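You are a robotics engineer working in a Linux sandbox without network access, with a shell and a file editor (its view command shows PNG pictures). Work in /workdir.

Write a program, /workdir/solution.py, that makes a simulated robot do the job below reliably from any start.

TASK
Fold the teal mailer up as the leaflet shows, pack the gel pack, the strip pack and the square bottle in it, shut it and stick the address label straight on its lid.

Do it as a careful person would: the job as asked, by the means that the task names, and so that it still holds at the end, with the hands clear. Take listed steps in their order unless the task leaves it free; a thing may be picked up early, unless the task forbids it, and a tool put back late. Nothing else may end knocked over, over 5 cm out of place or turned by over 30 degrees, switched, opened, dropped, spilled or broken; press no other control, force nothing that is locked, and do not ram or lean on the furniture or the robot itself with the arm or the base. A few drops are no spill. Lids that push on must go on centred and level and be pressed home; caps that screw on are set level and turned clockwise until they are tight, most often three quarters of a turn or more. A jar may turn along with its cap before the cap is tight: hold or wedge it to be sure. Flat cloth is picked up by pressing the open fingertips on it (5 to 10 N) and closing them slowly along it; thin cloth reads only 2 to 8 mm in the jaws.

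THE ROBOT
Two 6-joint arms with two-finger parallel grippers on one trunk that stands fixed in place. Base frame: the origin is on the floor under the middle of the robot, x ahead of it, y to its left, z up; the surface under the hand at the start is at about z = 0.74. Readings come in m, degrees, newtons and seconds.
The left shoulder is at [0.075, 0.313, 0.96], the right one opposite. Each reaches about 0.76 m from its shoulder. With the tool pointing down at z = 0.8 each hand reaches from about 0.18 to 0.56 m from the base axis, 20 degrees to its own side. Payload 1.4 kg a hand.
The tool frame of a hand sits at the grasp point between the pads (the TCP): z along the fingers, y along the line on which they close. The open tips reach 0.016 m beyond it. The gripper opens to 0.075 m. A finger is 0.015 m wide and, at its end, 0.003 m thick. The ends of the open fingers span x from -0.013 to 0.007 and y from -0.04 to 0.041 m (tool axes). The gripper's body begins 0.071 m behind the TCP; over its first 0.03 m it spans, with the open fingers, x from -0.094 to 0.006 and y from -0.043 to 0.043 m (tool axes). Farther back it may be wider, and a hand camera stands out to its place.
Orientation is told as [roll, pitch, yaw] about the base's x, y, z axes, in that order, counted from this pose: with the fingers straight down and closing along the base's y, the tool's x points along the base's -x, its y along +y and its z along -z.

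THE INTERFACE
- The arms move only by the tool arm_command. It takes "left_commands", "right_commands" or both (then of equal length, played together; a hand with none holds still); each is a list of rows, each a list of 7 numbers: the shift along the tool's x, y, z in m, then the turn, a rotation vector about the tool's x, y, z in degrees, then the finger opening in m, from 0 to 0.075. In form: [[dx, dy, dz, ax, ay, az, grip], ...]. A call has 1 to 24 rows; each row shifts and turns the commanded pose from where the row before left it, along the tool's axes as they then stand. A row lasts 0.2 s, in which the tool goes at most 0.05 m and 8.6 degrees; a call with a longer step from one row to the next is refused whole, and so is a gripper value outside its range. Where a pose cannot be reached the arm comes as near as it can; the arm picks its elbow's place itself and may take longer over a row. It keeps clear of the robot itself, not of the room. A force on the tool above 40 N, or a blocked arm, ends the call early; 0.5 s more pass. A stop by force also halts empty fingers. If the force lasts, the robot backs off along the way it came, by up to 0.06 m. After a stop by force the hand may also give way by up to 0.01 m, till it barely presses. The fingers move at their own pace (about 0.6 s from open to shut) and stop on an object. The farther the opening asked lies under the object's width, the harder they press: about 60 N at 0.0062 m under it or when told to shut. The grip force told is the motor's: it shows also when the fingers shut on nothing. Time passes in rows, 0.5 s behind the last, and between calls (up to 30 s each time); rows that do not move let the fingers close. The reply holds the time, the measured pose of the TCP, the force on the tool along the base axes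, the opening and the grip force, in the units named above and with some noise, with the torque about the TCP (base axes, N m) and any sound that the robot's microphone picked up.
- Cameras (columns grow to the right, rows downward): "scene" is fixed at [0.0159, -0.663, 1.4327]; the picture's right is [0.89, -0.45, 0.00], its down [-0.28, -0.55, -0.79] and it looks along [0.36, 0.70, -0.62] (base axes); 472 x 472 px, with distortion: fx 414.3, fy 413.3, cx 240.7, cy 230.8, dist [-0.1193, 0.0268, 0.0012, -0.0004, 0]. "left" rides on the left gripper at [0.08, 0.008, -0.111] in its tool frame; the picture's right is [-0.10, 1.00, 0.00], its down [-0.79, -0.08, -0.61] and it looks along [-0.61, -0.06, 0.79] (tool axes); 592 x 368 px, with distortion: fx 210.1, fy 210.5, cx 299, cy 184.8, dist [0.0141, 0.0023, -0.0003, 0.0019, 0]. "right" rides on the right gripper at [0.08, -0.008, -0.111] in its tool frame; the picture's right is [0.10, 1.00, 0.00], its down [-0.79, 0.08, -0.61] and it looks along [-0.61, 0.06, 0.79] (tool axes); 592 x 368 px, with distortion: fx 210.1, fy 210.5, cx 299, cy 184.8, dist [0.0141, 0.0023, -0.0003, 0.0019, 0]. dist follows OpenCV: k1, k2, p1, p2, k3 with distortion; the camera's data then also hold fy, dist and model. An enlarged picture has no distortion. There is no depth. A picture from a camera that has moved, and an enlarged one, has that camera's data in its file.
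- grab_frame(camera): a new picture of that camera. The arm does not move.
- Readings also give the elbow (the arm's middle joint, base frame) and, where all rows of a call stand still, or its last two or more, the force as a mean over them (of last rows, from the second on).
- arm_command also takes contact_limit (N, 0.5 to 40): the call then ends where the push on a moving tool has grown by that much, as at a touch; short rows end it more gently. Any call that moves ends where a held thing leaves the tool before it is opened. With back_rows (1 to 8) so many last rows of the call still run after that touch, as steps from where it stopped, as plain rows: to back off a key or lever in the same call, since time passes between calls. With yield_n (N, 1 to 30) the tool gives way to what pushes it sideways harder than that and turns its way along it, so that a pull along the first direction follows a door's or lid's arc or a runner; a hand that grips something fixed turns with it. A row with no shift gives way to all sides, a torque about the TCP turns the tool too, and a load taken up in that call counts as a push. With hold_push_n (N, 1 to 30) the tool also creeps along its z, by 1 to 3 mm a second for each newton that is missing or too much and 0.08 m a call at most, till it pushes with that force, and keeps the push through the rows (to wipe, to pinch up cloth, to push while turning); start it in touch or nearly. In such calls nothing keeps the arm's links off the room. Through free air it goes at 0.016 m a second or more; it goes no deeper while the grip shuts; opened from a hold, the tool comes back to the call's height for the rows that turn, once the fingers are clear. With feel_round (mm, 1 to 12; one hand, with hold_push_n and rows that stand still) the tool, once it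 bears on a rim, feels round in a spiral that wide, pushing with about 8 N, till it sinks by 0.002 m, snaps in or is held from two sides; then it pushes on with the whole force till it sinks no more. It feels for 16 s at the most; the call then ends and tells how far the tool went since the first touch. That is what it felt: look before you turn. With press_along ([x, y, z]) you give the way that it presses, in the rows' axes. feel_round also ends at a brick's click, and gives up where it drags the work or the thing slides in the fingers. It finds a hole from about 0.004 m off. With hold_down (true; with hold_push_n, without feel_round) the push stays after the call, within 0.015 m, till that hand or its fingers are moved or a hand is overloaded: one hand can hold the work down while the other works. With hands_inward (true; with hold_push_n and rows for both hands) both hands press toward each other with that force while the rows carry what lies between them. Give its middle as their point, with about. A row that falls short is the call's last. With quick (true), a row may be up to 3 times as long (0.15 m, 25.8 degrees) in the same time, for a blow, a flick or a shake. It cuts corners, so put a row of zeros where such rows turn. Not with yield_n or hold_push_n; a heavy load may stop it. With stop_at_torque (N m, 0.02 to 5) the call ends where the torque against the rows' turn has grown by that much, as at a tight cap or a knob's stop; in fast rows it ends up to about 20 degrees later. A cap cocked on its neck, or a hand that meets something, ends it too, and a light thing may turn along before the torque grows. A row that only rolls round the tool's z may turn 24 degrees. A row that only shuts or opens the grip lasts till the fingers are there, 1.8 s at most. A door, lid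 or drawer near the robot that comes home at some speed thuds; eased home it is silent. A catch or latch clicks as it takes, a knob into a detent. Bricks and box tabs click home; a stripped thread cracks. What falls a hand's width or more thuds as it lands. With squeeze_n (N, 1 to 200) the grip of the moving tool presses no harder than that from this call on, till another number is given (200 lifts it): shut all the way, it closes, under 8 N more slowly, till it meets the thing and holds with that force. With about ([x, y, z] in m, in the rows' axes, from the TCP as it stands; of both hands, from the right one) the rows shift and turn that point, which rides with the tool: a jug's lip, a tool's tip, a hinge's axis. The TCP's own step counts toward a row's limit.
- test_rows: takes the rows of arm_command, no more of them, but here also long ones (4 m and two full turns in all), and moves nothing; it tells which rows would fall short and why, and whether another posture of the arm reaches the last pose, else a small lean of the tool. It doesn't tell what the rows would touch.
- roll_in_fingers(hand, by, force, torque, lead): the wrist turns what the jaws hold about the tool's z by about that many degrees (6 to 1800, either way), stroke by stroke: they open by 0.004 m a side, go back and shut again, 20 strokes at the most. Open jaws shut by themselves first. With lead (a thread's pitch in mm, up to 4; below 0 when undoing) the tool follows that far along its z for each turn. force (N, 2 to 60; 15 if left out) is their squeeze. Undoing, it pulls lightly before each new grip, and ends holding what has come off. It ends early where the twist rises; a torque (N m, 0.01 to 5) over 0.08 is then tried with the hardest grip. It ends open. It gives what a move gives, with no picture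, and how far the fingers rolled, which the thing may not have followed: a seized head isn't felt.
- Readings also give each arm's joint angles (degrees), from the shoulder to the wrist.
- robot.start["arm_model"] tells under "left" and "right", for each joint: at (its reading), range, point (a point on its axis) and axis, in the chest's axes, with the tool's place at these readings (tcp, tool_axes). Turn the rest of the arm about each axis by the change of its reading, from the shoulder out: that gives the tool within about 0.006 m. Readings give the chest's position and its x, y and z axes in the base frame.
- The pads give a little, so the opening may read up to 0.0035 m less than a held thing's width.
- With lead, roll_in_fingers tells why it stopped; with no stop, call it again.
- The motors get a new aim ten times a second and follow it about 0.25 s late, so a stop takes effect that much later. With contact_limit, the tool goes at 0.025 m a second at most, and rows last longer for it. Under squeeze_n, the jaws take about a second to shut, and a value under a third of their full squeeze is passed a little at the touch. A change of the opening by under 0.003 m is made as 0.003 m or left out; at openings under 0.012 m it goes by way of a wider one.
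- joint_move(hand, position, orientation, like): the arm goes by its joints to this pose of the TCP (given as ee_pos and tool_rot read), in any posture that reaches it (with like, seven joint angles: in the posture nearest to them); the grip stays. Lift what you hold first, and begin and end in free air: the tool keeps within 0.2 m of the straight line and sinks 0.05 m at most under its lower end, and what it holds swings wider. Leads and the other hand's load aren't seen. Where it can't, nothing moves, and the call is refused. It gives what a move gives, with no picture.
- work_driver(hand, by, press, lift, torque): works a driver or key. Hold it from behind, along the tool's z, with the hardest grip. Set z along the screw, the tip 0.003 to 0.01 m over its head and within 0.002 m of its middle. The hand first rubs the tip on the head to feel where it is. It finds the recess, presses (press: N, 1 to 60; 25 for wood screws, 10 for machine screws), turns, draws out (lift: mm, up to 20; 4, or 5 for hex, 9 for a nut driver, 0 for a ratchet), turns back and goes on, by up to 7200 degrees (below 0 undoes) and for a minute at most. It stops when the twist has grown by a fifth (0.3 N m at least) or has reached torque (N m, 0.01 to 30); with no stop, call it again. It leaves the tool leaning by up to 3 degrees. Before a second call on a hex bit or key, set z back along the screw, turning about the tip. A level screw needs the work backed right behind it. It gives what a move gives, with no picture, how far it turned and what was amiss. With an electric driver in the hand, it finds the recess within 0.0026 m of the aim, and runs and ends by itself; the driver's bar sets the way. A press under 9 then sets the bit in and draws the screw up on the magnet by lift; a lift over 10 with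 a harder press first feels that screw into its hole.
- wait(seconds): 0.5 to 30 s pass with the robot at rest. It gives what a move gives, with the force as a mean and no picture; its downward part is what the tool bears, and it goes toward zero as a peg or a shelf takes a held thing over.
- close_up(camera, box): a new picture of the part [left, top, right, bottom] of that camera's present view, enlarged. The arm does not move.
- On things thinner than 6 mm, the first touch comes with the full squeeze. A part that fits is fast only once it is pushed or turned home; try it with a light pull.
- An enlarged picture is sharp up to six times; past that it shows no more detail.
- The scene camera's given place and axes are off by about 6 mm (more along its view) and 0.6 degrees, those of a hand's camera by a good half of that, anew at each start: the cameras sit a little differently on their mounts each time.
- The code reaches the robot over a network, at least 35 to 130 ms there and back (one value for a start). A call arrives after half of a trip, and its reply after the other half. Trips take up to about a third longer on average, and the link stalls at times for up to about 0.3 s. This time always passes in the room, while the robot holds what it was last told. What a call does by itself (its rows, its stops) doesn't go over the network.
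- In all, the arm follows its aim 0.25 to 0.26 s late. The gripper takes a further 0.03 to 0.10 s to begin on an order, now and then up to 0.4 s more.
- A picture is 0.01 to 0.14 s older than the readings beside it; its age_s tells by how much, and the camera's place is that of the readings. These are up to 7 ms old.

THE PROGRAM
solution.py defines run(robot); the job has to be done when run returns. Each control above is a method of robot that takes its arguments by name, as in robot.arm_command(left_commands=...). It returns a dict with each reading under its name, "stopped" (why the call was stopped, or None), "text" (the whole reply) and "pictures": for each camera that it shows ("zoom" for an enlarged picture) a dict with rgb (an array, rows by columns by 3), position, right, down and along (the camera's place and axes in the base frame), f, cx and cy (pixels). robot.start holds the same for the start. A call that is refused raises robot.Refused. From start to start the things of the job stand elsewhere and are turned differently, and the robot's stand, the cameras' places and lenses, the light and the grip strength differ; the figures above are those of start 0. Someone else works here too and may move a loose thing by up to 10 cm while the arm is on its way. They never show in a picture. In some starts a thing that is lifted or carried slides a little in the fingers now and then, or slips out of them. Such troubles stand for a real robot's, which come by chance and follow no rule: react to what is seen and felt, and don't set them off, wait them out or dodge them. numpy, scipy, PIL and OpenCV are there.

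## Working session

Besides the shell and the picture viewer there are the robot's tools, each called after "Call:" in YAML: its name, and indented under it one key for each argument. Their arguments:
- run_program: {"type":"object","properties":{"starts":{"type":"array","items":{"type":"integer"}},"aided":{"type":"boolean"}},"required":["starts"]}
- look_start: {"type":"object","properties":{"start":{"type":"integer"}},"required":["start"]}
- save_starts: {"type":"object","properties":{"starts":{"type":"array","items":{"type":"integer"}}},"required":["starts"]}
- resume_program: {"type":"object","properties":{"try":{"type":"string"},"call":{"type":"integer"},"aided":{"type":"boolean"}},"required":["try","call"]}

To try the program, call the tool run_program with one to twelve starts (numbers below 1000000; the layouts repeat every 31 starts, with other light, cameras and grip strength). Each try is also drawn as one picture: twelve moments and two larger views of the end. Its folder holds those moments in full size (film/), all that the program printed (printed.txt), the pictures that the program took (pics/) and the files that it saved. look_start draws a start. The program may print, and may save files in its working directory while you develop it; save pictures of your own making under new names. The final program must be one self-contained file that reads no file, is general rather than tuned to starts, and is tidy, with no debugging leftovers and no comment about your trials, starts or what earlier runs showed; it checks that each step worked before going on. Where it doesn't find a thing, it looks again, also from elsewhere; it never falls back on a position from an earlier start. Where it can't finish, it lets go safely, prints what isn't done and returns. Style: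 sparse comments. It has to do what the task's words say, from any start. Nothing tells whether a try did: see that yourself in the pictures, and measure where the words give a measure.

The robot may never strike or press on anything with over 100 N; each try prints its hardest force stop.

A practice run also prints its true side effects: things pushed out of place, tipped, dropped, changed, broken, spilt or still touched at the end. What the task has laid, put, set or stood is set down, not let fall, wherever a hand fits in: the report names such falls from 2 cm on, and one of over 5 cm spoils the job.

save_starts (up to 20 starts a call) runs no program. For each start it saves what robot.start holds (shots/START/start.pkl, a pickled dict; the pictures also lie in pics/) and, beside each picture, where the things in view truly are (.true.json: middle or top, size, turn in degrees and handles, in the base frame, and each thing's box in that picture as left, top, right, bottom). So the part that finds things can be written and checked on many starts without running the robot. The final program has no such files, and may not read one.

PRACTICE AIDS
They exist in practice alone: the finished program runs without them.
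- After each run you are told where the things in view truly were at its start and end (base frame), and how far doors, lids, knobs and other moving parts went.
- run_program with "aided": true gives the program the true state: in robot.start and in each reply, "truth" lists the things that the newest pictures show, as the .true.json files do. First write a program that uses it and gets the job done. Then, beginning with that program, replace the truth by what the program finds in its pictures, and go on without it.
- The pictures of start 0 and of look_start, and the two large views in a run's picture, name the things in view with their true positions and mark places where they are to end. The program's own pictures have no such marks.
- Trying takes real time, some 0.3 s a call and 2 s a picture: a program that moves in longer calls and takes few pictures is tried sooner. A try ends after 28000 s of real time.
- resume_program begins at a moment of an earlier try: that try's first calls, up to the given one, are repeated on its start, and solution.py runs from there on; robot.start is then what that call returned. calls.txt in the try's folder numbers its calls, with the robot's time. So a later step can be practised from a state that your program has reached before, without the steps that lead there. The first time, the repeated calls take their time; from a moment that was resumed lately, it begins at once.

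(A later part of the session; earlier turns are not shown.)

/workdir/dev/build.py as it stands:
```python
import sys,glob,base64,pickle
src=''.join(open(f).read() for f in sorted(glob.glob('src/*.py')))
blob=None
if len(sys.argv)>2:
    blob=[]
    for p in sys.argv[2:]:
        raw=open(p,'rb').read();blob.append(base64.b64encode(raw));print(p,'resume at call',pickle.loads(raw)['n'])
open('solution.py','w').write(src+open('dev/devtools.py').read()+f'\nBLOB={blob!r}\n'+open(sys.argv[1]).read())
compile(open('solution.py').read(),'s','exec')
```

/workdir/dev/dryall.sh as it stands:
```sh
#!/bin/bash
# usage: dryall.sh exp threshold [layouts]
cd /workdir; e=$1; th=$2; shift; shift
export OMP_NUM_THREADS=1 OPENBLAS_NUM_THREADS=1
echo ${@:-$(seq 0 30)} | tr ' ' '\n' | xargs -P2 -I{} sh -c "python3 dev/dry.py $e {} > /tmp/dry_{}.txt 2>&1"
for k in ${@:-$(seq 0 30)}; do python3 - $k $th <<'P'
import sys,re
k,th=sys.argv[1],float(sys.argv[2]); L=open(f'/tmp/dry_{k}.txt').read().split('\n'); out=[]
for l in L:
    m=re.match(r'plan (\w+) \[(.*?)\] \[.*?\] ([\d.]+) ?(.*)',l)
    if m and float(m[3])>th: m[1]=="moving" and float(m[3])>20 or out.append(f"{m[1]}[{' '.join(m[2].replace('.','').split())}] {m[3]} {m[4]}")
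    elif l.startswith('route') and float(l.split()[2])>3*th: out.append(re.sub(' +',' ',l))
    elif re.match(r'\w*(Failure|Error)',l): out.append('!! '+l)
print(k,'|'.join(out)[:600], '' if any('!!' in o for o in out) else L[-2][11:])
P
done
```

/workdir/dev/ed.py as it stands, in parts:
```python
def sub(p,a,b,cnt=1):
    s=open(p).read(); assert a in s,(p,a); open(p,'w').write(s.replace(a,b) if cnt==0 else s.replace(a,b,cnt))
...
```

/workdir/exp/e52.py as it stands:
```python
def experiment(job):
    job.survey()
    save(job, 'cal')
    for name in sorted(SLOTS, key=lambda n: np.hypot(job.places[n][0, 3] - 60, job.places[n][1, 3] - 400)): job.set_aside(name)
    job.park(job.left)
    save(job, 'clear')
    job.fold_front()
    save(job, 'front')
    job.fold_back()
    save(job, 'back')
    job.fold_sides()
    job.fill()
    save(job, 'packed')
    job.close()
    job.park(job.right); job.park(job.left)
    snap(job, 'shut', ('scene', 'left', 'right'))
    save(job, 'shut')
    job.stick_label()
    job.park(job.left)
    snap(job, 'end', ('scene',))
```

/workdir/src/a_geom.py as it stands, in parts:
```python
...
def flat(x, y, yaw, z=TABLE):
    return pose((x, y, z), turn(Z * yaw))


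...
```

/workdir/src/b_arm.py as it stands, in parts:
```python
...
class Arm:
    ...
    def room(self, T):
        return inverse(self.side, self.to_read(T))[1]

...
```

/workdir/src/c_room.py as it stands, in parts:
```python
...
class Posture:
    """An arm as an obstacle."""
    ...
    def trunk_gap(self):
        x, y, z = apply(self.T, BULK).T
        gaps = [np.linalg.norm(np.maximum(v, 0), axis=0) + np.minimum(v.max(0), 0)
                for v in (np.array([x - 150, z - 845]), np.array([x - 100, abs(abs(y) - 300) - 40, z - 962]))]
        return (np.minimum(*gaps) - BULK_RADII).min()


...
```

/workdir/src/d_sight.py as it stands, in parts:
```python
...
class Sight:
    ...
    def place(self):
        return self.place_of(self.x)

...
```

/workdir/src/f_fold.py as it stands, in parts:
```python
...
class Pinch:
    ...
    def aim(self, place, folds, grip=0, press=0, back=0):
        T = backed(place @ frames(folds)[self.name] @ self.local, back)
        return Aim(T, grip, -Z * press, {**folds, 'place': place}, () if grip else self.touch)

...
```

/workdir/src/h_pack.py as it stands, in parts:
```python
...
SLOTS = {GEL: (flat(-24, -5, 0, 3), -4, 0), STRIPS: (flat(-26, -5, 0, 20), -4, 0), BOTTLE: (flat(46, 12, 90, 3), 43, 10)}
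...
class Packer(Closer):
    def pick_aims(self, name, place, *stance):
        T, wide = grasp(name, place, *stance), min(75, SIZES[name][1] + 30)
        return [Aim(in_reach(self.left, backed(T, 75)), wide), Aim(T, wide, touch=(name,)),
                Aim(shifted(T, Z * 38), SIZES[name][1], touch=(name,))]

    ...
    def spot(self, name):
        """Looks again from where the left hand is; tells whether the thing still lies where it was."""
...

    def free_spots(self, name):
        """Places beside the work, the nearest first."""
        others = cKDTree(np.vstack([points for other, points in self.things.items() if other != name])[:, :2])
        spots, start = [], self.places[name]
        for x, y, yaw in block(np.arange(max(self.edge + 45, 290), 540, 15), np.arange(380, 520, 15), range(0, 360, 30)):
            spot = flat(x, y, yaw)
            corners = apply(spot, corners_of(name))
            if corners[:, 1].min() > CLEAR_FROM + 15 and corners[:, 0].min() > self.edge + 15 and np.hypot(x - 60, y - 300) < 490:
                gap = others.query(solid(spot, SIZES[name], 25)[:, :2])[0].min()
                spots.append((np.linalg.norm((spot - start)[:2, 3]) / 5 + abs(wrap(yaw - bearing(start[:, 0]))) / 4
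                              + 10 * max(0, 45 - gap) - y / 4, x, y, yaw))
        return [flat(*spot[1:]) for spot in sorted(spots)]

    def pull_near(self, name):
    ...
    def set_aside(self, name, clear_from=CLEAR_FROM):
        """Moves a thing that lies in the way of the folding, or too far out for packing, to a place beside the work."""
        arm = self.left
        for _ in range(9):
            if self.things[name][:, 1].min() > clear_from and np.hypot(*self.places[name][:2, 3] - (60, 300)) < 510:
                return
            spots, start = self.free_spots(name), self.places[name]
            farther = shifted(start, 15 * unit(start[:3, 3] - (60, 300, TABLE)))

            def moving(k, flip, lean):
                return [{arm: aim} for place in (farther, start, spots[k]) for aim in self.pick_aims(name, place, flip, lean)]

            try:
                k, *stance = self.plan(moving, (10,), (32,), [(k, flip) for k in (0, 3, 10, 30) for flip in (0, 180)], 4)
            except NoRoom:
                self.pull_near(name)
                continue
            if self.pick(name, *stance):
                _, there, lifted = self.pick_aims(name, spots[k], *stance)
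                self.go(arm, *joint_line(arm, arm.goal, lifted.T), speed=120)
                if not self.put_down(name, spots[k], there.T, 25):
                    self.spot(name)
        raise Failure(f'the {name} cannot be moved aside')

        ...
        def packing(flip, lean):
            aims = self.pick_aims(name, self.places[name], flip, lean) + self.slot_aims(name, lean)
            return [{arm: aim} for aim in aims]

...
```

```bash
cd /workdir; grep -h "rolling\|tucking" /tmp/dry_2.txt /tmp/dry_0.txt | cut -c1-170; tail -16 /tmp/dry_24.txt | grep -v "^    " | cut -c1-250; grep -h "plan rolling" runs/090_start{6,20,3}/log.txt | cut -c1-170
```

```text
plan tucking [385. -10. -75.] [21. 14. 88. 12.  7. 50.] 0.0 
plan rolling [ 33. 399.  41. -80.] [23. 36. 91. -3. -7. 50.] 7.23 1r.casing:wR=-3 1r.finger:wR=-7
plan rolling [-0. 30.] [38. 36. 95. 12.  4. 50.] 0.17 
plan tucking [ 385.   10. -105.] [21. 14. 22.  5.  9. 35.] 0.3 3l.casing:wL=5
plan rolling [  38.  385.   10. -105.] [25. 36. 21. 12.  5. 25.] 0.0 
plan rolling [-7. 35.] [26. 36. 76. 14.  4. 23.] 0.05 
plan tucking [360. -10. -75.] [20. 14. 63. 12.  7. 50.] 0.0 
plan rolling [ 45. 367.   5. -64.] [ 7. 36. 44. 12.  3. 50.] 0.09 
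plan rolling [-0. 30.] [  7.  36. 103.  12.   4.  50.] 0.17 
plan tucking [375.  25. -97.] [14. 14. 21.  5.  9. 41.] 0.3 3l.casing:wL=5
plan rolling [  38.  378.   54. -101.] [28. 36. 21. 12.  5. 25.] 0.0 
plan rolling [-7. 35.] [29. 36. 61. 14.  4. 24.] 0.05 
plan rolling [  38.  378.   54. -101.] [28. 36. 21. 12.  5. 25.] 0.0 
plan rolling [-7. 35.] [29. 36. 61. 14.  4. 24.] 0.05 
plan filling [385.  10. -50.] [ 26.  30. 106.   6.  50.  50.] 0.28 2l.casing:iR=6
plan packing [ 0. -4.] [ 20.  48. 135.  12.   6.  50.] 0.0 
plan packing [ 0. -4.] [ 17.  48. 118.  13.  10.  50.] 0.0 
plan packing [180.  37.] [19. 43. -9.  8.  4. 50.] 3.42 0l.trunk=-9 1l.trunk=5 2l.trunk=5
robot time 511 cpu 14.1
Traceback (most recent call last):
  File "/workdir/dev/dry.py", line 61, in <module>
  File "<string>", line 12, in experiment
  File "<string>", line 2155, in fill
  File "<string>", line 2115, in pack
  File "<string>", line 1077, in plan
NoRoom: the hands have no room
[197] plan rolling [  34.  429.  -10. -103.] [18. 33. 80.  7.  5. 50.] 0.36 0l.casing:wL=7 1l.casing:wL=7
[202] plan rolling [-1. 34.] [25. 36. 61. 12.  4. 50.] 0.02 
[291] plan rolling [  30.  432.    7. -102.] [20. 36. 61. 15.  4. 26.] 0.21 
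[294] plan rolling [-3. 33.] [ 20.  36. 120.  20.   5.  25.] 0.0 
[200] plan rolling [ 37. 352.  16. -72.] [23. 34. 58.  1.  4. 50.] 1.8 0l.casing:wL=1 1l.casing:wL=1
[207] plan rolling [-3. 33.] [31. 36. 48. 14.  5. 50.] 0.0 
[283] plan rolling [ 33. 381.  38. -97.] [34. 36. 28. 10.  2. 20.] 0.56 0r.finger:lid=2 1r.finger:lid=2
[288] plan rolling [-0. 35.] [33. 36. 64. 20.  6. 19.] 0.0 
[241] plan rolling [ 32. 371.  30. -80.] [25. 36. 66.  2.  6. 50.] 1.3 0l.casing:wL=2 1l.casing:wL=2
[250] plan rolling [-0. 30.] [37. 36. 56. 14.  4. 50.] 0.17 
```

```bash
cd /workdir; cat > /tmp/e.py <<'EOF'
exec(open('/workdir/dev/ed.py').read())
T='/workdir/src/d_things.py'; H='/workdir/src/h_pack.py'; J='/workdir/src/j_label.py'
sub(H,'''    def free_spots(self, name):''','''    def handy(self, name, place):
        """Whether a thing that lies here can be taken as it must be held for packing."""
        def free(aim):
            return self.left.room(aim.T) > 5 and Posture(1, aim.T, aim.grip).trunk_gap() > 12

        return (np.hypot(*place[:2, 3] - (60, 300)) < 510
                and any(all(map(free, self.pick_aims(name, place, flip, SLOTS[name][1]))) for flip in (0, 180)))

    def free_spots(self, name):''')
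sub(H,'''        return [flat(*spot[1:]) for spot in sorted(spots)]
''','''        spots = (flat(*spot[1:]) for spot in sorted(spots))
        return list(itertools.islice((spot for spot in spots if self.handy(name, spot)), 31))
''')
sub(H,'''            if self.things[name][:, 1].min() > clear_from and np.hypot(*self.places[name][:2, 3] - (60, 300)) < 510:''','''            if self.things[name][:, 1].min() > clear_from and self.handy(name, self.places[name]):''')
sub(H,'for k in (0, 3, 10, 30) for flip in (0, 180)], 4)','for k in (0, 3, 10, 30)[:len(spots) // 10 + 1] for flip in (0, 180)], 4)')
EOF
python3 /tmp/e.py; sed -i 's/(0, 3, 10, 30)\[:len(spots) \/\/ 10 + 1\]/(0, 3, 10, 30)/' src/h_pack.py; dev/dryall.sh exp/e52.py 7.5 2>&1 | cut -c1-200 | paste - - - ; python3 dev/build.py exp/e52.py
```

```text
0  783 cpu 18.8	1  722 cpu 20.6	2  785 cpu 18.1
3  772 cpu 23.9	4  782 cpu 38.5	5  816 cpu 25.8
6  794 cpu 21.3	7  779 cpu 35.9	8  836 cpu 60.3
9  785 cpu 18.1	10  765 cpu 17.4	11  776 cpu 16.8
12 moving[0 180 29] 15.82 1l.reach[-12.  86.  14.  80.  29.  88.]=-9 2l.reach[-12.  81.  14.  84.  29.  88.]=-13 826 cpu 57.6	13  771 cpu 17.5	14  792 cpu 39.8
15  783 cpu 38.1	16  803 cpu 38.4	17  804 cpu 51.3
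18  812 cpu 33.0	19  775 cpu 25.1	20  801 cpu 61.3
21  794 cpu 48.7	22  782 cpu 19.5	23  797 cpu 43.7
24  797 cpu 23.8	25  782 cpu 22.0	26  786 cpu 19.6
27  840 cpu 48.9	28  790 cpu 32.6	29 rolling[33 469 133 -79] 7.51 0r.casing:address label=7 1r.casing:wR=-3 1r.finger:wR=-7 823 cpu 48.8
30  769 cpu 80.1		
```

Call:
run_program:
  starts: [7,23,3,4,16,18,30,20,2,8,11,13]
  aided: true

```text
start 7: the program ran to its end; ended at 889 s after 579 calls; force stops 0; side effects: none; picture: runs/091_start7/film.png
truly, at the start (base frame, m): teal mailer middle [0.366, -0.105, 0.742], turned -28.0 degrees; gel pack middle [0.497, 0.347, 0.748], turned 65.0 degrees; teal mailer inside top [0.368, -0.102, 0.743], turned -28.0 degrees; strip pack middle [0.275, 0.154, 0.748], turned 10.0 degrees; square bottle middle [0.325, 0.263, 0.755], turned 125.0 degrees; address label middle [0.476, -0.406, 0.815], turned -72.0 degrees; teal mailer front wall middle [0.328, -0.178, 0.742], turned to -0.0 degrees (shut 90.0, open 0.0); teal mailer left outer wall middle [0.254, -0.046, 0.742], turned to -0.1 degrees (shut 90.0, open 0.0); teal mailer left front ear middle [0.223, -0.122, 0.742], turned to -0.0 degrees (shut 90.0, open 0.0); teal mailer back wall middle [0.405, -0.032, 0.742], turned to -0.1 degrees (shut 90.0, open 0.0); teal mailer left wall top middle [0.225, -0.03, 0.742], turned to -0.0 degrees (shut 90.0, open 0.0); teal mailer left back ear middle [0.3, 0.022, 0.742], turned to -0.0 degrees (shut 90.0, open 0.0); teal mailer left inner wall middle [0.197, -0.016, 0.741], turned to -0.0 degrees (shut 90.0, open 0.0); teal mailer right outer wall middle [0.479, -0.165, 0.742], turned to -0.0 degrees (shut 90.0, open 0.0); teal mailer right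 front ear middle [0.433, -0.233, 0.742], turned to -0.0 degrees (shut 90.0, open 0.0); teal mailer lid middle [0.444, 0.04, 0.742], turned to -0.0 degrees (shut 90.0, open 0.0)
truly, at the end (base frame, m): teal mailer middle [0.388, -0.012, 0.741], turned -90.0 degrees; address label middle [0.383, -0.034, 0.799], turned -80.0 degrees; teal mailer right wall top middle [0.387, -0.107, 0.8], turned to 83.0 degrees (shut 90.0, open 0.0); teal mailer left wall top middle [0.389, 0.083, 0.8], turned to 81.6 degrees (shut 90.0, open 0.0); teal mailer left front ear middle [0.358, 0.083, 0.769], turned to 89.5 degrees (shut 90.0, open 0.0); teal mailer right outer wall middle [0.387, -0.11, 0.771], turned to 89.6 degrees (shut 90.0, open 0.0); teal mailer left outer wall middle [0.389, 0.087, 0.771], turned to 89.6 degrees (shut 90.0, open 0.0); teal mailer right inner wall middle [0.387, -0.103, 0.772], turned to 96.2 degrees (shut 90.0, open 0.0); teal mailer left inner wall middle [0.388, 0.08, 0.772], turned to 97.6 degrees (shut 90.0, open 0.0); teal mailer left lid wing middle [0.389, 0.07, 0.777], turned to 102.9 degrees (shut 90.0, open 0.0); label feeder middle [0.512, -0.395, 0.777], turned -72.0 degrees; teal mailer lid middle [0.388, -0.012, 0.797], turned to 91.3 degrees (shut 90.0, open 0.0); teal mailer front wall middle [0.334, -0.012, 0.77], turned to 89.2 degrees (shut 90.0, open 0.0); teal mailer tuck flap middle [0.337, -0.012, 0.769], turned to 88.2 degrees (shut 90.0, open 0.0); teal mailer back wall middle [0.441, -0.012, 0.771], turned to 91.2 degrees (shut 90.0, open 0.0)
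truly, parts that move: teal mailer front wall turns from 90 (shut) to 0 (open) degrees: -0 at the start, -0 to 154.5 on the way, 89.2 at the end; teal mailer left outer wall turns from 90 (shut) to 0 (open) degrees: -0.1 at the start, -0.1 to 90.4 on the way, 89.6 at the end; teal mailer left front ear turns from 90 (shut) to 0 (open) degrees: -0 at the start, -52.1 to 154.2 on the way, 89.5 at the end; teal mailer back wall turns from 90 (shut) to 0 (open) degrees: -0.1 at the start, -0.5 to 133.4 on the way, 91.2 at the end; teal mailer left wall top turns from 90 (shut) to 0 (open) degrees: -0 at the start, -0 to 98.7 on the way, 81.6 at the end; teal mailer left back ear turns from 90 (shut) to 0 (open) degrees: -0 at the start, -0.1 to 151.1 on the way, 89.5 at the end; teal mailer left inner wall turns from 90 (shut) to 0 (open) degrees: -0 at the start, -0 to 102.3 on the way, 97.6 at the end; teal mailer right outer wall turns from 90 (shut) to 0 (open) degrees: -0 at the start, -0 to 90.5 on the way, 89.6 at the end

start 23: the program ran to its end; ended at 928 s after 611 calls; force stops 0; side effects: none; picture: runs/091_start23/film.png
truly, at the start (base frame, m): teal mailer middle [0.45, 0.081, 0.742], turned -142.0 degrees; gel pack middle [0.385, 0.301, 0.748], turned -141.0 degrees; teal mailer inside top [0.452, 0.078, 0.743], turned -142.0 degrees; strip pack middle [0.634, 0.337, 0.748], turned 88.0 degrees; square bottle middle [0.435, 0.442, 0.755], turned -30.0 degrees; address label middle [0.586, -0.255, 0.815], turned -94.0 degrees; teal mailer right inner wall middle [0.298, -0.035, 0.742], turned to -0.0 degrees (shut 90.0, open 0.0); teal mailer right wall top middle [0.323, -0.016, 0.742], turned to -0.0 degrees (shut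 90.0, open 0.0); teal mailer right outer wall middle [0.349, 0.004, 0.742], turned to -0.0 degrees (shut 90.0, open 0.0); teal mailer front wall middle [0.4, 0.147, 0.742], turned to -0.0 degrees (shut 90.0, open 0.0); teal mailer right front ear middle [0.306, 0.074, 0.742], turned to -0.0 degrees (shut 90.0, open 0.0); teal mailer left front ear middle [0.494, 0.218, 0.742], turned to -0.0 degrees (shut 90.0, open 0.0); teal mailer right back ear middle [0.405, -0.056, 0.742], turned to -0.0 degrees (shut 90.0, open 0.0); teal mailer left outer wall middle [0.551, 0.159, 0.742], turned to -0.0 degrees (shut 90.0, open 0.0); teal mailer right lid wing middle [0.465, -0.115, 0.742], turned to -0.0 degrees (shut 90.0, open 0.0); teal mailer left wall top middle [0.577, 0.179, 0.742], turned to -0.0 degrees (shut 90.0, open 0.0)
truly, at the end (base frame, m): teal mailer middle [0.373, -0.016, 0.741], turned -91.0 degrees; address label middle [0.375, -0.044, 0.799], turned -85.0 degrees; teal mailer right wall top middle [0.371, -0.112, 0.8], turned to 81.9 degrees (shut 90.0, open 0.0); teal mailer left wall top middle [0.376, 0.079, 0.8], turned to 79.9 degrees (shut 90.0, open 0.0); teal mailer right outer wall middle [0.371, -0.115, 0.771], turned to 89.6 degrees (shut 90.0, open 0.0); teal mailer right inner wall middle [0.371, -0.108, 0.772], turned to 97.3 degrees (shut 90.0, open 0.0); teal mailer right lid wing middle [0.372, -0.099, 0.777], turned to 103.2 degrees (shut 90.0, open 0.0); teal mailer left front ear middle [0.345, 0.079, 0.769], turned to 89.5 degrees (shut 90.0, open 0.0); teal mailer left outer wall middle [0.376, 0.082, 0.771], turned to 89.6 degrees (shut 90.0, open 0.0); teal mailer left inner wall middle [0.376, 0.075, 0.772], turned to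 99.3 degrees (shut 90.0, open 0.0); teal mailer left lid wing middle [0.376, 0.066, 0.777], turned to 103.3 degrees (shut 90.0, open 0.0); teal mailer lid middle [0.374, -0.016, 0.797], turned to 91.3 degrees (shut 90.0, open 0.0); teal mailer front wall middle [0.319, -0.015, 0.77], turned to 89.2 degrees (shut 90.0, open 0.0); teal mailer tuck flap middle [0.322, -0.015, 0.769], turned to 88.2 degrees (shut 90.0, open 0.0); teal mailer back wall middle [0.427, -0.018, 0.771], turned to 91.2 degrees (shut 90.0, open 0.0); label feeder middle [0.622, -0.257, 0.777], turned -94.0 degrees
truly, parts that move: teal mailer right inner wall turns from 90 (shut) to 0 (open) degrees: -0 at the start, -0.1 to 101.8 on the way, 97.3 at the end; teal mailer right wall top turns from 90 (shut) to 0 (open) degrees: -0 at the start, -0.1 to 99.2 on the way, 81.9 at the end; teal mailer right outer wall turns from 90 (shut) to 0 (open) degrees: -0 at the start, -0 to 90.4 on the way, 89.6 at the end; teal mailer front wall turns from 90 (shut) to 0 (open) degrees: -0 at the start, -0 to 155.3 on the way, 89.2 at the end; teal mailer right front ear turns from 90 (shut) to 0 (open) degrees: -0 at the start, -55 to 138.9 on the way, 89.5 at the end; teal mailer left front ear turns from 90 (shut) to 0 (open) degrees: -0 at the start, -55 to 146.7 on the way, 89.5 at the end; teal mailer right back ear turns from 90 (shut) to 0 (open) degrees: -0 at the start, -1.3 to 147.2 on the way, 89.5 at the end; teal mailer left outer wall turns from 90 (shut) to 0 (open) degrees: -0 at the start, -0.2 to 90.4 on the way, 89.6 at the end

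start 3: the program ran to its end; ended at 922 s after 623 calls; force stops 0; side effects: none; picture: runs/091_start3/film.png
truly, at the start (base frame, m): teal mailer middle [0.478, -0.064, 0.742], turned 23.0 degrees; gel pack middle [0.409, 0.28, 0.748], turned -32.0 degrees; teal mailer inside top [0.476, -0.061, 0.743], turned 23.0 degrees; strip pack middle [0.644, 0.337, 0.748], turned -155.0 degrees; square bottle middle [0.593, 0.223, 0.755], turned -140.0 degrees; address label middle [0.584, -0.293, 0.815], turned -78.0 degrees; teal mailer tuck flap middle [0.384, 0.159, 0.741], turned to 0.0 degrees (shut 90.0, open 0.0); teal mailer left lid wing middle [0.314, 0.046, 0.742], turned to -0.0 degrees (shut 90.0, open 0.0); teal mailer lid middle [0.414, 0.087, 0.742], turned to 0.0 degrees (shut 90.0, open 0.0); teal mailer left back ear middle [0.337, -0.035, 0.742], turned to -0.0 degrees (shut 90.0, open 0.0); teal mailer left front ear middle [0.4, -0.186, 0.742], turned to -0.0 degrees (shut 90.0, open 0.0); teal mailer right lid wing middle [0.514, 0.13, 0.742], turned to -0.0 degrees (shut 90.0, open 0.0); teal mailer back wall middle [0.446, 0.012, 0.742], turned to -0.0 degrees (shut 90.0, open 0.0); teal mailer left inner wall middle [0.301, -0.139, 0.742], turned to -0.0 degrees (shut 90.0, open 0.0); teal mailer left wall top middle [0.331, -0.126, 0.742], turned to -0.0 degrees (shut 90.0, open 0.0); teal mailer left outer wall middle [0.36, -0.114, 0.742], turned to -0.0 degrees (shut 90.0, open 0.0)
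truly, at the end (base frame, m): teal mailer middle [0.379, -0.008, 0.741], turned -90.0 degrees; address label middle [0.379, -0.034, 0.799], turned -80.0 degrees; teal mailer right wall top middle [0.379, -0.103, 0.8], turned to 80.4 degrees (shut 90.0, open 0.0); teal mailer left wall top middle [0.378, 0.087, 0.8], turned to 80.0 degrees (shut 90.0, open 0.0); teal mailer left front ear middle [0.348, 0.087, 0.769], turned to 89.5 degrees (shut 90.0, open 0.0); teal mailer right outer wall middle [0.379, -0.107, 0.771], turned to 89.6 degrees (shut 90.0, open 0.0); teal mailer left outer wall middle [0.378, 0.09, 0.771], turned to 89.6 degrees (shut 90.0, open 0.0); teal mailer right inner wall middle [0.379, -0.1, 0.772], turned to 98.8 degrees (shut 90.0, open 0.0); teal mailer left inner wall middle [0.378, 0.083, 0.772], turned to 99.1 degrees (shut 90.0, open 0.0); teal mailer right lid wing middle [0.38, -0.09, 0.777], turned to 103.2 degrees (shut 90.0, open 0.0); teal mailer left lid wing middle [0.379, 0.074, 0.777], turned to 103.3 degrees (shut 90.0, open 0.0); teal mailer lid middle [0.379, -0.008, 0.797], turned to 91.4 degrees (shut 90.0, open 0.0); teal mailer front wall middle [0.324, -0.008, 0.77], turned to 89.3 degrees (shut 90.0, open 0.0); teal mailer tuck flap middle [0.327, -0.008, 0.769], turned to 88.2 degrees (shut 90.0, open 0.0); teal mailer back wall middle [0.432, -0.008, 0.771], turned to 91.2 degrees (shut 90.0, open 0.0); label feeder middle [0.619, -0.285, 0.777], turned -78.0 degrees
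truly, parts that move: teal mailer tuck flap turns from 90 (shut) to 0 (open) degrees: 0 at the start, -0.1 to 115.9 on the way, 88.2 at the end; teal mailer left lid wing turns from 90 (shut) to 0 (open) degrees: -0 at the start, -0.8 to 172 on the way, 103.3 at the end; teal mailer lid turns from 90 (shut) to 0 (open) degrees: 0 at the start, -2.9 to 91.5 on the way, 91.4 at the end; teal mailer left back ear turns from 90 (shut) to 0 (open) degrees: -0 at the start, -0.4 to 143.6 on the way, 89.5 at the end; teal mailer left front ear turns from 90 (shut) to 0 (open) degrees: -0 at the start, -52.5 to 129.6 on the way, 89.5 at the end; teal mailer right lid wing turns from 90 (shut) to 0 (open) degrees: -0 at the start, -0 to 172 on the way, 103.2 at the end; teal mailer back wall turns from 90 (shut) to 0 (open) degrees: -0 at the start, -1.3 to 134.5 on the way, 91.2 at the end; teal mailer left inner wall turns from 90 (shut) to 0 (open) degrees: -0 at the start, -0.1 to 105.2 on the way, 99.1 at the end

start 4: the program ran to its end; ended at 1047 s after 703 calls; force stops 0; side effects: none; picture: runs/091_start4/film.png
truly, at the start (base frame, m): teal mailer middle [0.367, -0.011, 0.741], turned -109.0 degrees; gel pack middle [0.449, 0.292, 0.748], turned -144.0 degrees; teal mailer inside top [0.371, -0.012, 0.743], turned -109.0 degrees; strip pack middle [0.58, 0.221, 0.748], turned 51.0 degrees; square bottle middle [0.371, 0.397, 0.755], turned -44.0 degrees; address label middle [0.366, -0.377, 0.815], turned -80.0 degrees; label feeder middle [0.402, -0.37, 0.777], turned -80.0 degrees; teal mailer right inner wall middle [0.304, -0.192, 0.741], turned to 0.0 degrees (shut 90.0, open 0.0); teal mailer right wall top middle [0.314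, -0.162, 0.741], turned to 0.0 degrees (shut 90.0, open 0.0); manifold lid middle [0.293, 0.774, 0.765], turned -90.0 degrees; teal mailer right outer wall middle [0.325, -0.131, 0.741], turned to -0.0 degrees (shut 90.0, open 0.0); teal mailer right back ear middle [0.405, -0.15, 0.741], turned to 0.0 degrees (shut 90.0, open 0.0); teal mailer right lid wing middle [0.487, -0.168, 0.741], turned to 0.0 degrees (shut 90.0, open 0.0); teal mailer right front ear middle [0.251, -0.096, 0.741], turned to -0.0 degrees (shut 90.0, open 0.0); stopcock holder middle [0.4, 0.79, 0.748], turned -90.0 degrees
truly, at the end (base frame, m): teal mailer middle [0.382, -0.002, 0.741], turned -89.0 degrees; address label middle [0.383, -0.025, 0.799], turned -82.0 degrees; label feeder middle [0.409, -0.373, 0.777], turned -75.0 degrees; teal mailer right wall top middle [0.385, -0.097, 0.8], turned to 79.2 degrees (shut 90.0, open 0.0); teal mailer left wall top middle [0.38, 0.094, 0.8], turned to 80.6 degrees (shut 90.0, open 0.0); teal mailer right front ear middle [0.354, -0.097, 0.769], turned to 89.5 degrees (shut 90.0, open 0.0); teal mailer left front ear middle [0.349, 0.093, 0.769], turned to 89.5 degrees (shut 90.0, open 0.0); teal mailer right outer wall middle [0.385, -0.1, 0.771], turned to 89.6 degrees (shut 90.0, open 0.0); teal mailer left outer wall middle [0.38, 0.097, 0.771], turned to 89.6 degrees (shut 90.0, open 0.0); teal mailer right inner wall middle [0.385, -0.093, 0.772], turned to 100.0 degrees (shut 90.0, open 0.0); teal mailer left inner wall middle [0.38, 0.09, 0.772], turned to 98.6 degrees (shut 90.0, open 0.0); teal mailer right lid wing middle [0.385, -0.084, 0.776], turned to 103.2 degrees (shut 90.0, open 0.0); teal mailer left lid wing middle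 [0.381, 0.085, 0.776], turned to 90.9 degrees (shut 90.0, open 0.0); teal mailer lid middle [0.383, -0.002, 0.797], turned to 91.4 degrees (shut 90.0, open 0.0); teal mailer front wall middle [0.328, -0.003, 0.77], turned to 89.3 degrees (shut 90.0, open 0.0); teal mailer tuck flap middle [0.331, -0.003, 0.769], turned to 88.2 degrees (shut 90.0, open 0.0)
truly, parts that move: teal mailer right inner wall turns from 90 (shut) to 0 (open) degrees: 0 at the start, 0 to 111 on the way, 100 at the end; teal mailer right wall top turns from 90 (shut) to 0 (open) degrees: 0 at the start, 0 to 98.2 on the way, 79.2 at the end; teal mailer right outer wall turns from 90 (shut) to 0 (open) degrees: -0 at the start, -0 to 90.4 on the way, 89.6 at the end; teal mailer right back ear turns from 90 (shut) to 0 (open) degrees: 0 at the start, -0.1 to 147.8 on the way, 89.5 at the end; teal mailer right lid wing turns from 90 (shut) to 0 (open) degrees: 0 at the start, 0 to 172 on the way, 103.2 at the end; teal mailer right front ear turns from 90 (shut) to 0 (open) degrees: -0 at the start, -53.7 to 139.9 on the way, 89.5 at the end; teal mailer left front ear turns from 90 (shut) to 0 (open) degrees: -0 at the start, -53.7 to 161 on the way, 89.5 at the end; teal mailer left inner wall turns from 90 (shut) to 0 (open) degrees: 0 at the start, 0 to 109.2 on the way, 98.6 at the end

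start 16: the program ran to its end; ended at 1056 s after 712 calls; force stops 1, the hardest at 40 N; side effects: none; picture: runs/091_start16/film.png
truly, at the start (base frame, m): teal mailer middle [0.443, 0.061, 0.742], turned -116.0 degrees; gel pack middle [0.683, 0.265, 0.748], turned 118.0 degrees; teal mailer inside top [0.446, 0.059, 0.743], turned -116.0 degrees; strip pack middle [0.499, 0.352, 0.748], turned -129.0 degrees; square bottle middle [0.386, 0.303, 0.755], turned 155.0 degrees; address label middle [0.586, -0.373, 0.815], turned -72.0 degrees; teal mailer right inner wall middle [0.358, -0.111, 0.742], turned to -0.0 degrees (shut 90.0, open 0.0); teal mailer right wall top middle [0.372, -0.082, 0.742], turned to -0.0 degrees (shut 90.0, open 0.0); teal mailer right outer wall middle [0.386, -0.053, 0.742], turned to -0.0 degrees (shut 90.0, open 0.0); teal mailer right front ear middle [0.317, -0.009, 0.742], turned to -0.0 degrees (shut 90.0, open 0.0); teal mailer left front ear middle [0.422, 0.203, 0.742], turned to -0.0 degrees (shut 90.0, open 0.0); teal mailer right back ear middle [0.463, -0.081, 0.742], turned to -0.0 degrees (shut 90.0, open 0.0); teal mailer left wall top middle [0.513, 0.204, 0.742], turned to -0.0 degrees (shut 90.0, open 0.0); teal mailer left inner wall middle [0.527, 0.233, 0.742], turned to -0.0 degrees (shut 90.0, open 0.0); teal mailer left outer wall middle [0.499, 0.175, 0.742], turned to -0.0 degrees (shut 90.0, open 0.0); teal mailer front wall middle [0.369, 0.098, 0.742], turned to -0.0 degrees (shut 90.0, open 0.0)
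truly, at the end (base frame, m): teal mailer middle [0.391, -0.006, 0.741], turned -90.0 degrees; address label middle [0.394, -0.036, 0.799], turned -79.0 degrees; teal mailer right wall top middle [0.391, -0.101, 0.8], turned to 80.1 degrees (shut 90.0, open 0.0); teal mailer left wall top middle [0.39, 0.089, 0.8], turned to 80.4 degrees (shut 90.0, open 0.0); teal mailer right outer wall middle [0.391, -0.105, 0.771], turned to 89.6 degrees (shut 90.0, open 0.0); teal mailer left front ear middle [0.36, 0.089, 0.769], turned to 89.5 degrees (shut 90.0, open 0.0); teal mailer right inner wall middle [0.391, -0.098, 0.772], turned to 99.1 degrees (shut 90.0, open 0.0); teal mailer left outer wall middle [0.39, 0.092, 0.771], turned to 89.6 degrees (shut 90.0, open 0.0); teal mailer left inner wall middle [0.39, 0.085, 0.772], turned to 98.8 degrees (shut 90.0, open 0.0); teal mailer left lid wing middle [0.391, 0.066, 0.782], turned to 134.4 degrees (shut 90.0, open 0.0); teal mailer lid middle [0.391, -0.006, 0.797], turned to 91.2 degrees (shut 90.0, open 0.0); teal mailer front wall middle [0.336, -0.006, 0.77], turned to 89.1 degrees (shut 90.0, open 0.0); teal mailer tuck flap middle [0.339, -0.006, 0.769], turned to 88.3 degrees (shut 90.0, open 0.0); teal mailer back wall middle [0.444, -0.006, 0.771], turned to 91.3 degrees (shut 90.0, open 0.0); label feeder middle [0.622, -0.361, 0.777], turned -72.0 degrees
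truly, parts that move: teal mailer right inner wall turns from 90 (shut) to 0 (open) degrees: -0 at the start, -0 to 110.9 on the way, 99.1 at the end; teal mailer right wall top turns from 90 (shut) to 0 (open) degrees: -0 at the start, -0 to 98.2 on the way, 80.1 at the end; teal mailer right outer wall turns from 90 (shut) to 0 (open) degrees: -0 at the start, -0 to 90.5 on the way, 89.6 at the end; teal mailer right front ear turns from 90 (shut) to 0 (open) degrees: -0 at the start, -52.5 to 138.9 on the way, 89.5 at the end; teal mailer left front ear turns from 90 (shut) to 0 (open) degrees: -0 at the start, -52.5 to 150.4 on the way, 89.5 at the end; teal mailer right back ear turns from 90 (shut) to 0 (open) degrees: -0 at the start, -0.2 to 148.3 on the way, 89.5 at the end; teal mailer left wall top turns from 90 (shut) to 0 (open) degrees: -0 at the start, -0 to 99.1 on the way, 80.4 at the end; teal mailer left inner wall turns from 90 (shut) to 0 (open) degrees: -0 at the start, -0 to 105.1 on the way, 98.8 at the end

start 18: the program ran to its end; ended at 750 s after 467 calls; force stops 0; side effects: wj mailer right side is still touched; wj mailer right inner is still touched; picture: runs/091_start18/film.png
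truly, at the start (base frame, m): teal mailer middle [0.349, -0.051, 0.741], turned -115.0 degrees; gel pack middle [0.444, 0.295, 0.748], turned 134.0 degrees; teal mailer inside top [0.353, -0.052, 0.743], turned -115.0 degrees; strip pack middle [0.594, 0.229, 0.748], turned -99.0 degrees; square bottle middle [0.316, 0.258, 0.755], turned 109.0 degrees; address label middle [0.461, -0.397, 0.815], turned -115.0 degrees; teal mailer right outer wall middle [0.296, -0.167, 0.741], turned to -0.0 degrees (shut 90.0, open 0.0); teal mailer right wall top middle [0.283, -0.196, 0.741], turned to 0.0 degrees (shut 90.0, open 0.0); teal mailer right front ear middle [0.226, -0.125, 0.741], turned to -0.0 degrees (shut 90.0, open 0.0); teal mailer right back ear middle [0.374, -0.192, 0.741], turned to 0.0 degrees (shut 90.0, open 0.0); teal mailer right inner wall middle [0.27, -0.225, 0.741], turned to 0.0 degrees (shut 90.0, open 0.0); teal mailer left front ear middle [0.324, 0.091, 0.741], turned to -0.0 degrees (shut 90.0, open 0.0); teal mailer left inner wall middle [0.429, 0.124, 0.741], turned to 0.0 degrees (shut 90.0, open 0.0); teal mailer front wall middle [0.274, -0.016, 0.741], turned to 0.0 degrees (shut 90.0, open 0.0); teal mailer back wall middle [0.425, -0.085, 0.741], turned to -0.0 degrees (shut 90.0, open 0.0); teal mailer left wall top middle [0.416, 0.095, 0.741], turned to 0.0 degrees (shut 90.0, open 0.0)
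truly, at the end (base frame, m): teal mailer middle [0.396, 0.035, 0.741], turned -95.0 degrees; gel pack middle [0.452, 0.509, 0.748], turned 151.0 degrees; teal mailer inside top [0.4, 0.034, 0.743], turned -95.0 degrees; strip pack middle [0.535, 0.404, 0.748], turned -89.0 degrees; address label middle [0.461, -0.397, 0.815], turned -115.0 degrees; teal mailer right wall top middle [0.388, -0.06, 0.8], turned to 80.5 degrees (shut 90.0, open 0.0); teal mailer right inner wall middle [0.388, -0.057, 0.772], turned to 99.9 degrees (shut 90.0, open 0.0); teal mailer right outer wall middle [0.388, -0.063, 0.771], turned to 90.3 degrees (shut 90.0, open 0.0); teal mailer right front ear middle [0.358, -0.058, 0.769], turned to 89.8 degrees (shut 90.0, open 0.0); teal mailer left wall top middle [0.403, 0.129, 0.801], turned to 69.7 degrees (shut 90.0, open 0.0); teal mailer left outer wall middle [0.403, 0.133, 0.771], turned to 89.8 degrees (shut 90.0, open 0.0); teal mailer left inner wall middle [0.403, 0.125, 0.773], turned to 108.2 degrees (shut 90.0, open 0.0); teal mailer left front ear middle [0.373, 0.132, 0.769], turned to 89.5 degrees (shut 90.0, open 0.0); teal mailer right lid wing middle [0.44, -0.078, 0.853], turned to 0.0 degrees (shut 90.0, open 0.0); teal mailer left back ear middle [0.433, 0.127, 0.769], turned to 89.5 degrees (shut 90.0, open 0.0); teal mailer left lid wing middle [0.457, 0.138, 0.853], turned to 0.3 degrees (shut 90.0, open 0.0)
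truly, parts that move: teal mailer right outer wall turns from 90 (shut) to 0 (open) degrees: -0 at the start, -0 to 90.5 on the way, 90.3 at the end; teal mailer right wall top turns from 90 (shut) to 0 (open) degrees: 0 at the start, 0 to 99.2 on the way, 80.5 at the end; teal mailer right front ear turns from 90 (shut) to 0 (open) degrees: -0 at the start, -54 to 137.7 on the way, 89.8 at the end; teal mailer right back ear turns from 90 (shut) to 0 (open) degrees: 0 at the start, -0.8 to 152.7 on the way, 89.8 at the end; teal mailer right inner wall turns from 90 (shut) to 0 (open) degrees: 0 at the start, 0 to 108.1 on the way, 99.9 at the end; teal mailer left front ear turns from 90 (shut) to 0 (open) degrees: -0 at the start, -54 to 151.7 on the way, 89.5 at the end; teal mailer left inner wall turns from 90 (shut) to 0 (open) degrees: 0 at the start, 0 to 111.1 on the way, 108.2 at the end; teal mailer front wall turns from 90 (shut) to 0 (open) degrees: 0 at the start, 0 to 155 on the way, 90 at the end
EXC

start 30: the program ran to its end; ended at 1196 s after 785 calls; force stops 0; side effects: none; picture: runs/091_start30/film.png
truly, at the start (base frame, m): teal mailer middle [0.457, 0.144, 0.741], turned -93.0 degrees; gel pack middle [0.734, 0.261, 0.748], turned 111.0 degrees; teal mailer inside top [0.461, 0.144, 0.743], turned -93.0 degrees; strip pack middle [0.564, 0.393, 0.748], turned 165.0 degrees; square bottle middle [0.43, 0.452, 0.755], turned -5.0 degrees; address label middle [0.48, -0.3, 0.815], turned -75.0 degrees; teal mailer right front ear middle [0.369, 0.03, 0.741], turned to -0.0 degrees (shut 90.0, open 0.0); teal mailer right wall top middle [0.449, -0.016, 0.741], turned to 0.0 degrees (shut 90.0, open 0.0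); teal mailer right inner wall middle [0.447, -0.047, 0.741], turned to 0.0 degrees (shut 90.0, open 0.0); teal mailer right outer wall middle [0.451, 0.017, 0.741], turned to -0.0 degrees (shut 90.0, open 0.0); teal mailer front wall middle [0.375, 0.148, 0.741], turned to -0.0 degrees (shut 90.0, open 0.0); teal mailer right back ear middle [0.533, 0.021, 0.741], turned to 0.0 degrees (shut 90.0, open 0.0); teal mailer left front ear middle [0.382, 0.267, 0.741], turned to -0.0 degrees (shut 90.0, open 0.0); teal mailer back wall middle [0.54, 0.139, 0.741], turned to -0.0 degrees (shut 90.0, open 0.0); teal mailer left outer wall middle [0.464, 0.271, 0.741], turned to -0.0 degrees (shut 90.0, open 0.0); teal mailer right lid wing middle [0.616, 0.027, 0.741], turned to 0.0 degrees (shut 90.0, open 0.0)
truly, at the end (base frame, m): teal mailer middle [0.387, -0.017, 0.741], turned -91.0 degrees; address label middle [0.389, -0.038, 0.799], turned -85.0 degrees; teal mailer right wall top middle [0.385, -0.112, 0.8], turned to 81.1 degrees (shut 90.0, open 0.0); teal mailer left wall top middle [0.388, 0.079, 0.8], turned to 79.7 degrees (shut 90.0, open 0.0); teal mailer right outer wall middle [0.385, -0.115, 0.771], turned to 89.6 degrees (shut 90.0, open 0.0); teal mailer right inner wall middle [0.385, -0.108, 0.772], turned to 98.1 degrees (shut 90.0, open 0.0); teal mailer left front ear middle [0.357, 0.079, 0.769], turned to 89.5 degrees (shut 90.0, open 0.0); teal mailer left outer wall middle [0.388, 0.082, 0.771], turned to 89.6 degrees (shut 90.0, open 0.0); teal mailer left inner wall middle [0.388, 0.075, 0.772], turned to 99.5 degrees (shut 90.0, open 0.0); label feeder middle [0.516, -0.29, 0.777], turned -75.0 degrees; teal mailer left lid wing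 middle [0.389, 0.066, 0.777], turned to 103.3 degrees (shut 90.0, open 0.0); teal mailer lid middle [0.387, -0.017, 0.797], turned to 91.4 degrees (shut 90.0, open 0.0); teal mailer front wall middle [0.332, -0.016, 0.77], turned to 89.2 degrees (shut 90.0, open 0.0); teal mailer tuck flap middle [0.335, -0.016, 0.769], turned to 88.2 degrees (shut 90.0, open 0.0); teal mailer back wall middle [0.44, -0.017, 0.771], turned to 91.2 degrees (shut 90.0, open 0.0)
truly, parts that move: teal mailer right front ear turns from 90 (shut) to 0 (open) degrees: -0 at the start, -52.4 to 141.1 on the way, 89.5 at the end; teal mailer right wall top turns from 90 (shut) to 0 (open) degrees: 0 at the start, 0 to 99.3 on the way, 81.1 at the end; teal mailer right inner wall turns from 90 (shut) to 0 (open) degrees: 0 at the start, 0 to 110.8 on the way, 98.1 at the end; teal mailer right outer wall turns from 90 (shut) to 0 (open) degrees: -0 at the start, -0 to 90.5 on the way, 89.6 at the end; teal mailer front wall turns from 90 (shut) to 0 (open) degrees: -0 at the start, -0 to 154.6 on the way, 89.2 at the end; teal mailer right back ear turns from 90 (shut) to 0 (open) degrees: 0 at the start, -1.4 to 152.8 on the way, 89.5 at the end; teal mailer left front ear turns from 90 (shut) to 0 (open) degrees: -0 at the start, -52.4 to 146.4 on the way, 89.5 at the end; teal mailer back wall turns from 90 (shut) to 0 (open) degrees: -0 at the start, -0.3 to 135.4 on the way, 91.2 at the end

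start 20: the program ran to its end; ended at 922 s after 586 calls; force stops 0; side effects: none; picture: runs/091_start20/film.png
truly, at the start (base frame, m): teal mailer middle [0.358, -0.155, 0.742], turned -56.0 degrees; gel pack middle [0.423, 0.174, 0.748], turned -161.0 degrees; teal mailer inside top [0.362, -0.153, 0.743], turned -56.0 degrees; strip pack middle [0.388, 0.281, 0.748], turned 96.0 degrees; square bottle middle [0.313, 0.133, 0.755], turned -64.0 degrees; address label middle [0.499, -0.391, 0.815], turned -114.0 degrees; teal mailer front wall middle [0.29, -0.202, 0.742], turned to -0.0 degrees (shut 90.0, open 0.0); teal mailer right front ear middle [0.358, -0.299, 0.742], turned to -0.0 degrees (shut 90.0, open 0.0); teal mailer right outer wall middle [0.43, -0.26, 0.742], turned to -0.0 degrees (shut 90.0, open 0.0); teal mailer back wall middle [0.427, -0.108, 0.742], turned to -0.0 degrees (shut 90.0, open 0.0); teal mailer right wall top middle [0.449, -0.287, 0.742], turned to -0.0 degrees (shut 90.0, open 0.0); teal mailer left front ear middle [0.224, -0.103, 0.742], turned to -0.0 degrees (shut 90.0, open 0.0); teal mailer right back ear middle [0.493, -0.207, 0.742], turned to -0.0 degrees (shut 90.0, open 0.0); teal mailer left outer wall middle [0.286, -0.05, 0.742], turned to -0.0 degrees (shut 90.0, open 0.0); teal mailer left inner wall middle [0.25, 0.003, 0.742], turned to -0.0 degrees (shut 90.0, open 0.0); teal mailer right inner wall middle [0.467, -0.313, 0.742], turned to -0.0 degrees (shut 90.0, open 0.0)
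truly, at the end (base frame, m): teal mailer middle [0.373, -0.011, 0.741], turned -89.0 degrees; address label middle [0.374, -0.037, 0.799], turned -82.0 degrees; teal mailer right wall top middle [0.375, -0.106, 0.8], turned to 82.3 degrees (shut 90.0, open 0.0); teal mailer left wall top middle [0.371, 0.084, 0.8], turned to 80.9 degrees (shut 90.0, open 0.0); teal mailer right outer wall middle [0.376, -0.11, 0.771], turned to 89.6 degrees (shut 90.0, open 0.0); teal mailer right inner wall middle [0.375, -0.102, 0.772], turned to 97.0 degrees (shut 90.0, open 0.0); teal mailer left front ear middle [0.341, 0.083, 0.769], turned to 89.5 degrees (shut 90.0, open 0.0); teal mailer left outer wall middle [0.371, 0.087, 0.771], turned to 89.6 degrees (shut 90.0, open 0.0); teal mailer left inner wall middle [0.371, 0.08, 0.772], turned to 98.3 degrees (shut 90.0, open 0.0); teal mailer left lid wing middle [0.372, 0.071, 0.777], turned to 103.3 degrees (shut 90.0, open 0.0); label feeder middle [0.532, -0.406, 0.777], turned -114.0 degrees; teal mailer lid middle [0.374, -0.011, 0.797], turned to 91.4 degrees (shut 90.0, open 0.0); teal mailer front wall middle [0.319, -0.012, 0.77], turned to 89.3 degrees (shut 90.0, open 0.0); teal mailer tuck flap middle [0.322, -0.012, 0.769], turned to 88.1 degrees (shut 90.0, open 0.0); teal mailer back wall middle [0.427, -0.01, 0.771], turned to 91.1 degrees (shut 90.0, open 0.0); manifold lid middle [0.293, 0.68, 0.765], turned -90.0 degrees
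truly, parts that move: teal mailer front wall turns from 90 (shut) to 0 (open) degrees: -0 at the start, -0 to 155.6 on the way, 89.3 at the end; teal mailer right front ear turns from 90 (shut) to 0 (open) degrees: -0 at the start, -56 to 140.8 on the way, 89.5 at the end; teal mailer right outer wall turns from 90 (shut) to 0 (open) degrees: -0 at the start, -0 to 90.5 on the way, 89.6 at the end; teal mailer back wall turns from 90 (shut) to 0 (open) degrees: -0 at the start, -1.7 to 134.6 on the way, 91.1 at the end; teal mailer right wall top turns from 90 (shut) to 0 (open) degrees: -0 at the start, -0 to 99.5 on the way, 82.3 at the end; teal mailer left front ear turns from 90 (shut) to 0 (open) degrees: -0 at the start, -56 to 154.6 on the way, 89.5 at the end; teal mailer right back ear turns from 90 (shut) to 0 (open) degrees: -0 at the start, -0.6 to 149.3 on the way, 89.5 at the end; teal mailer left outer wall turns from 90 (shut) to 0 (open) degrees: -0 at the start, -0 to 90.4 on the way, 89.6 at the end

start 2: the program ran to its end; ended at 1218 s after 794 calls; force stops 0; side effects: none; picture: runs/091_start2/film.png
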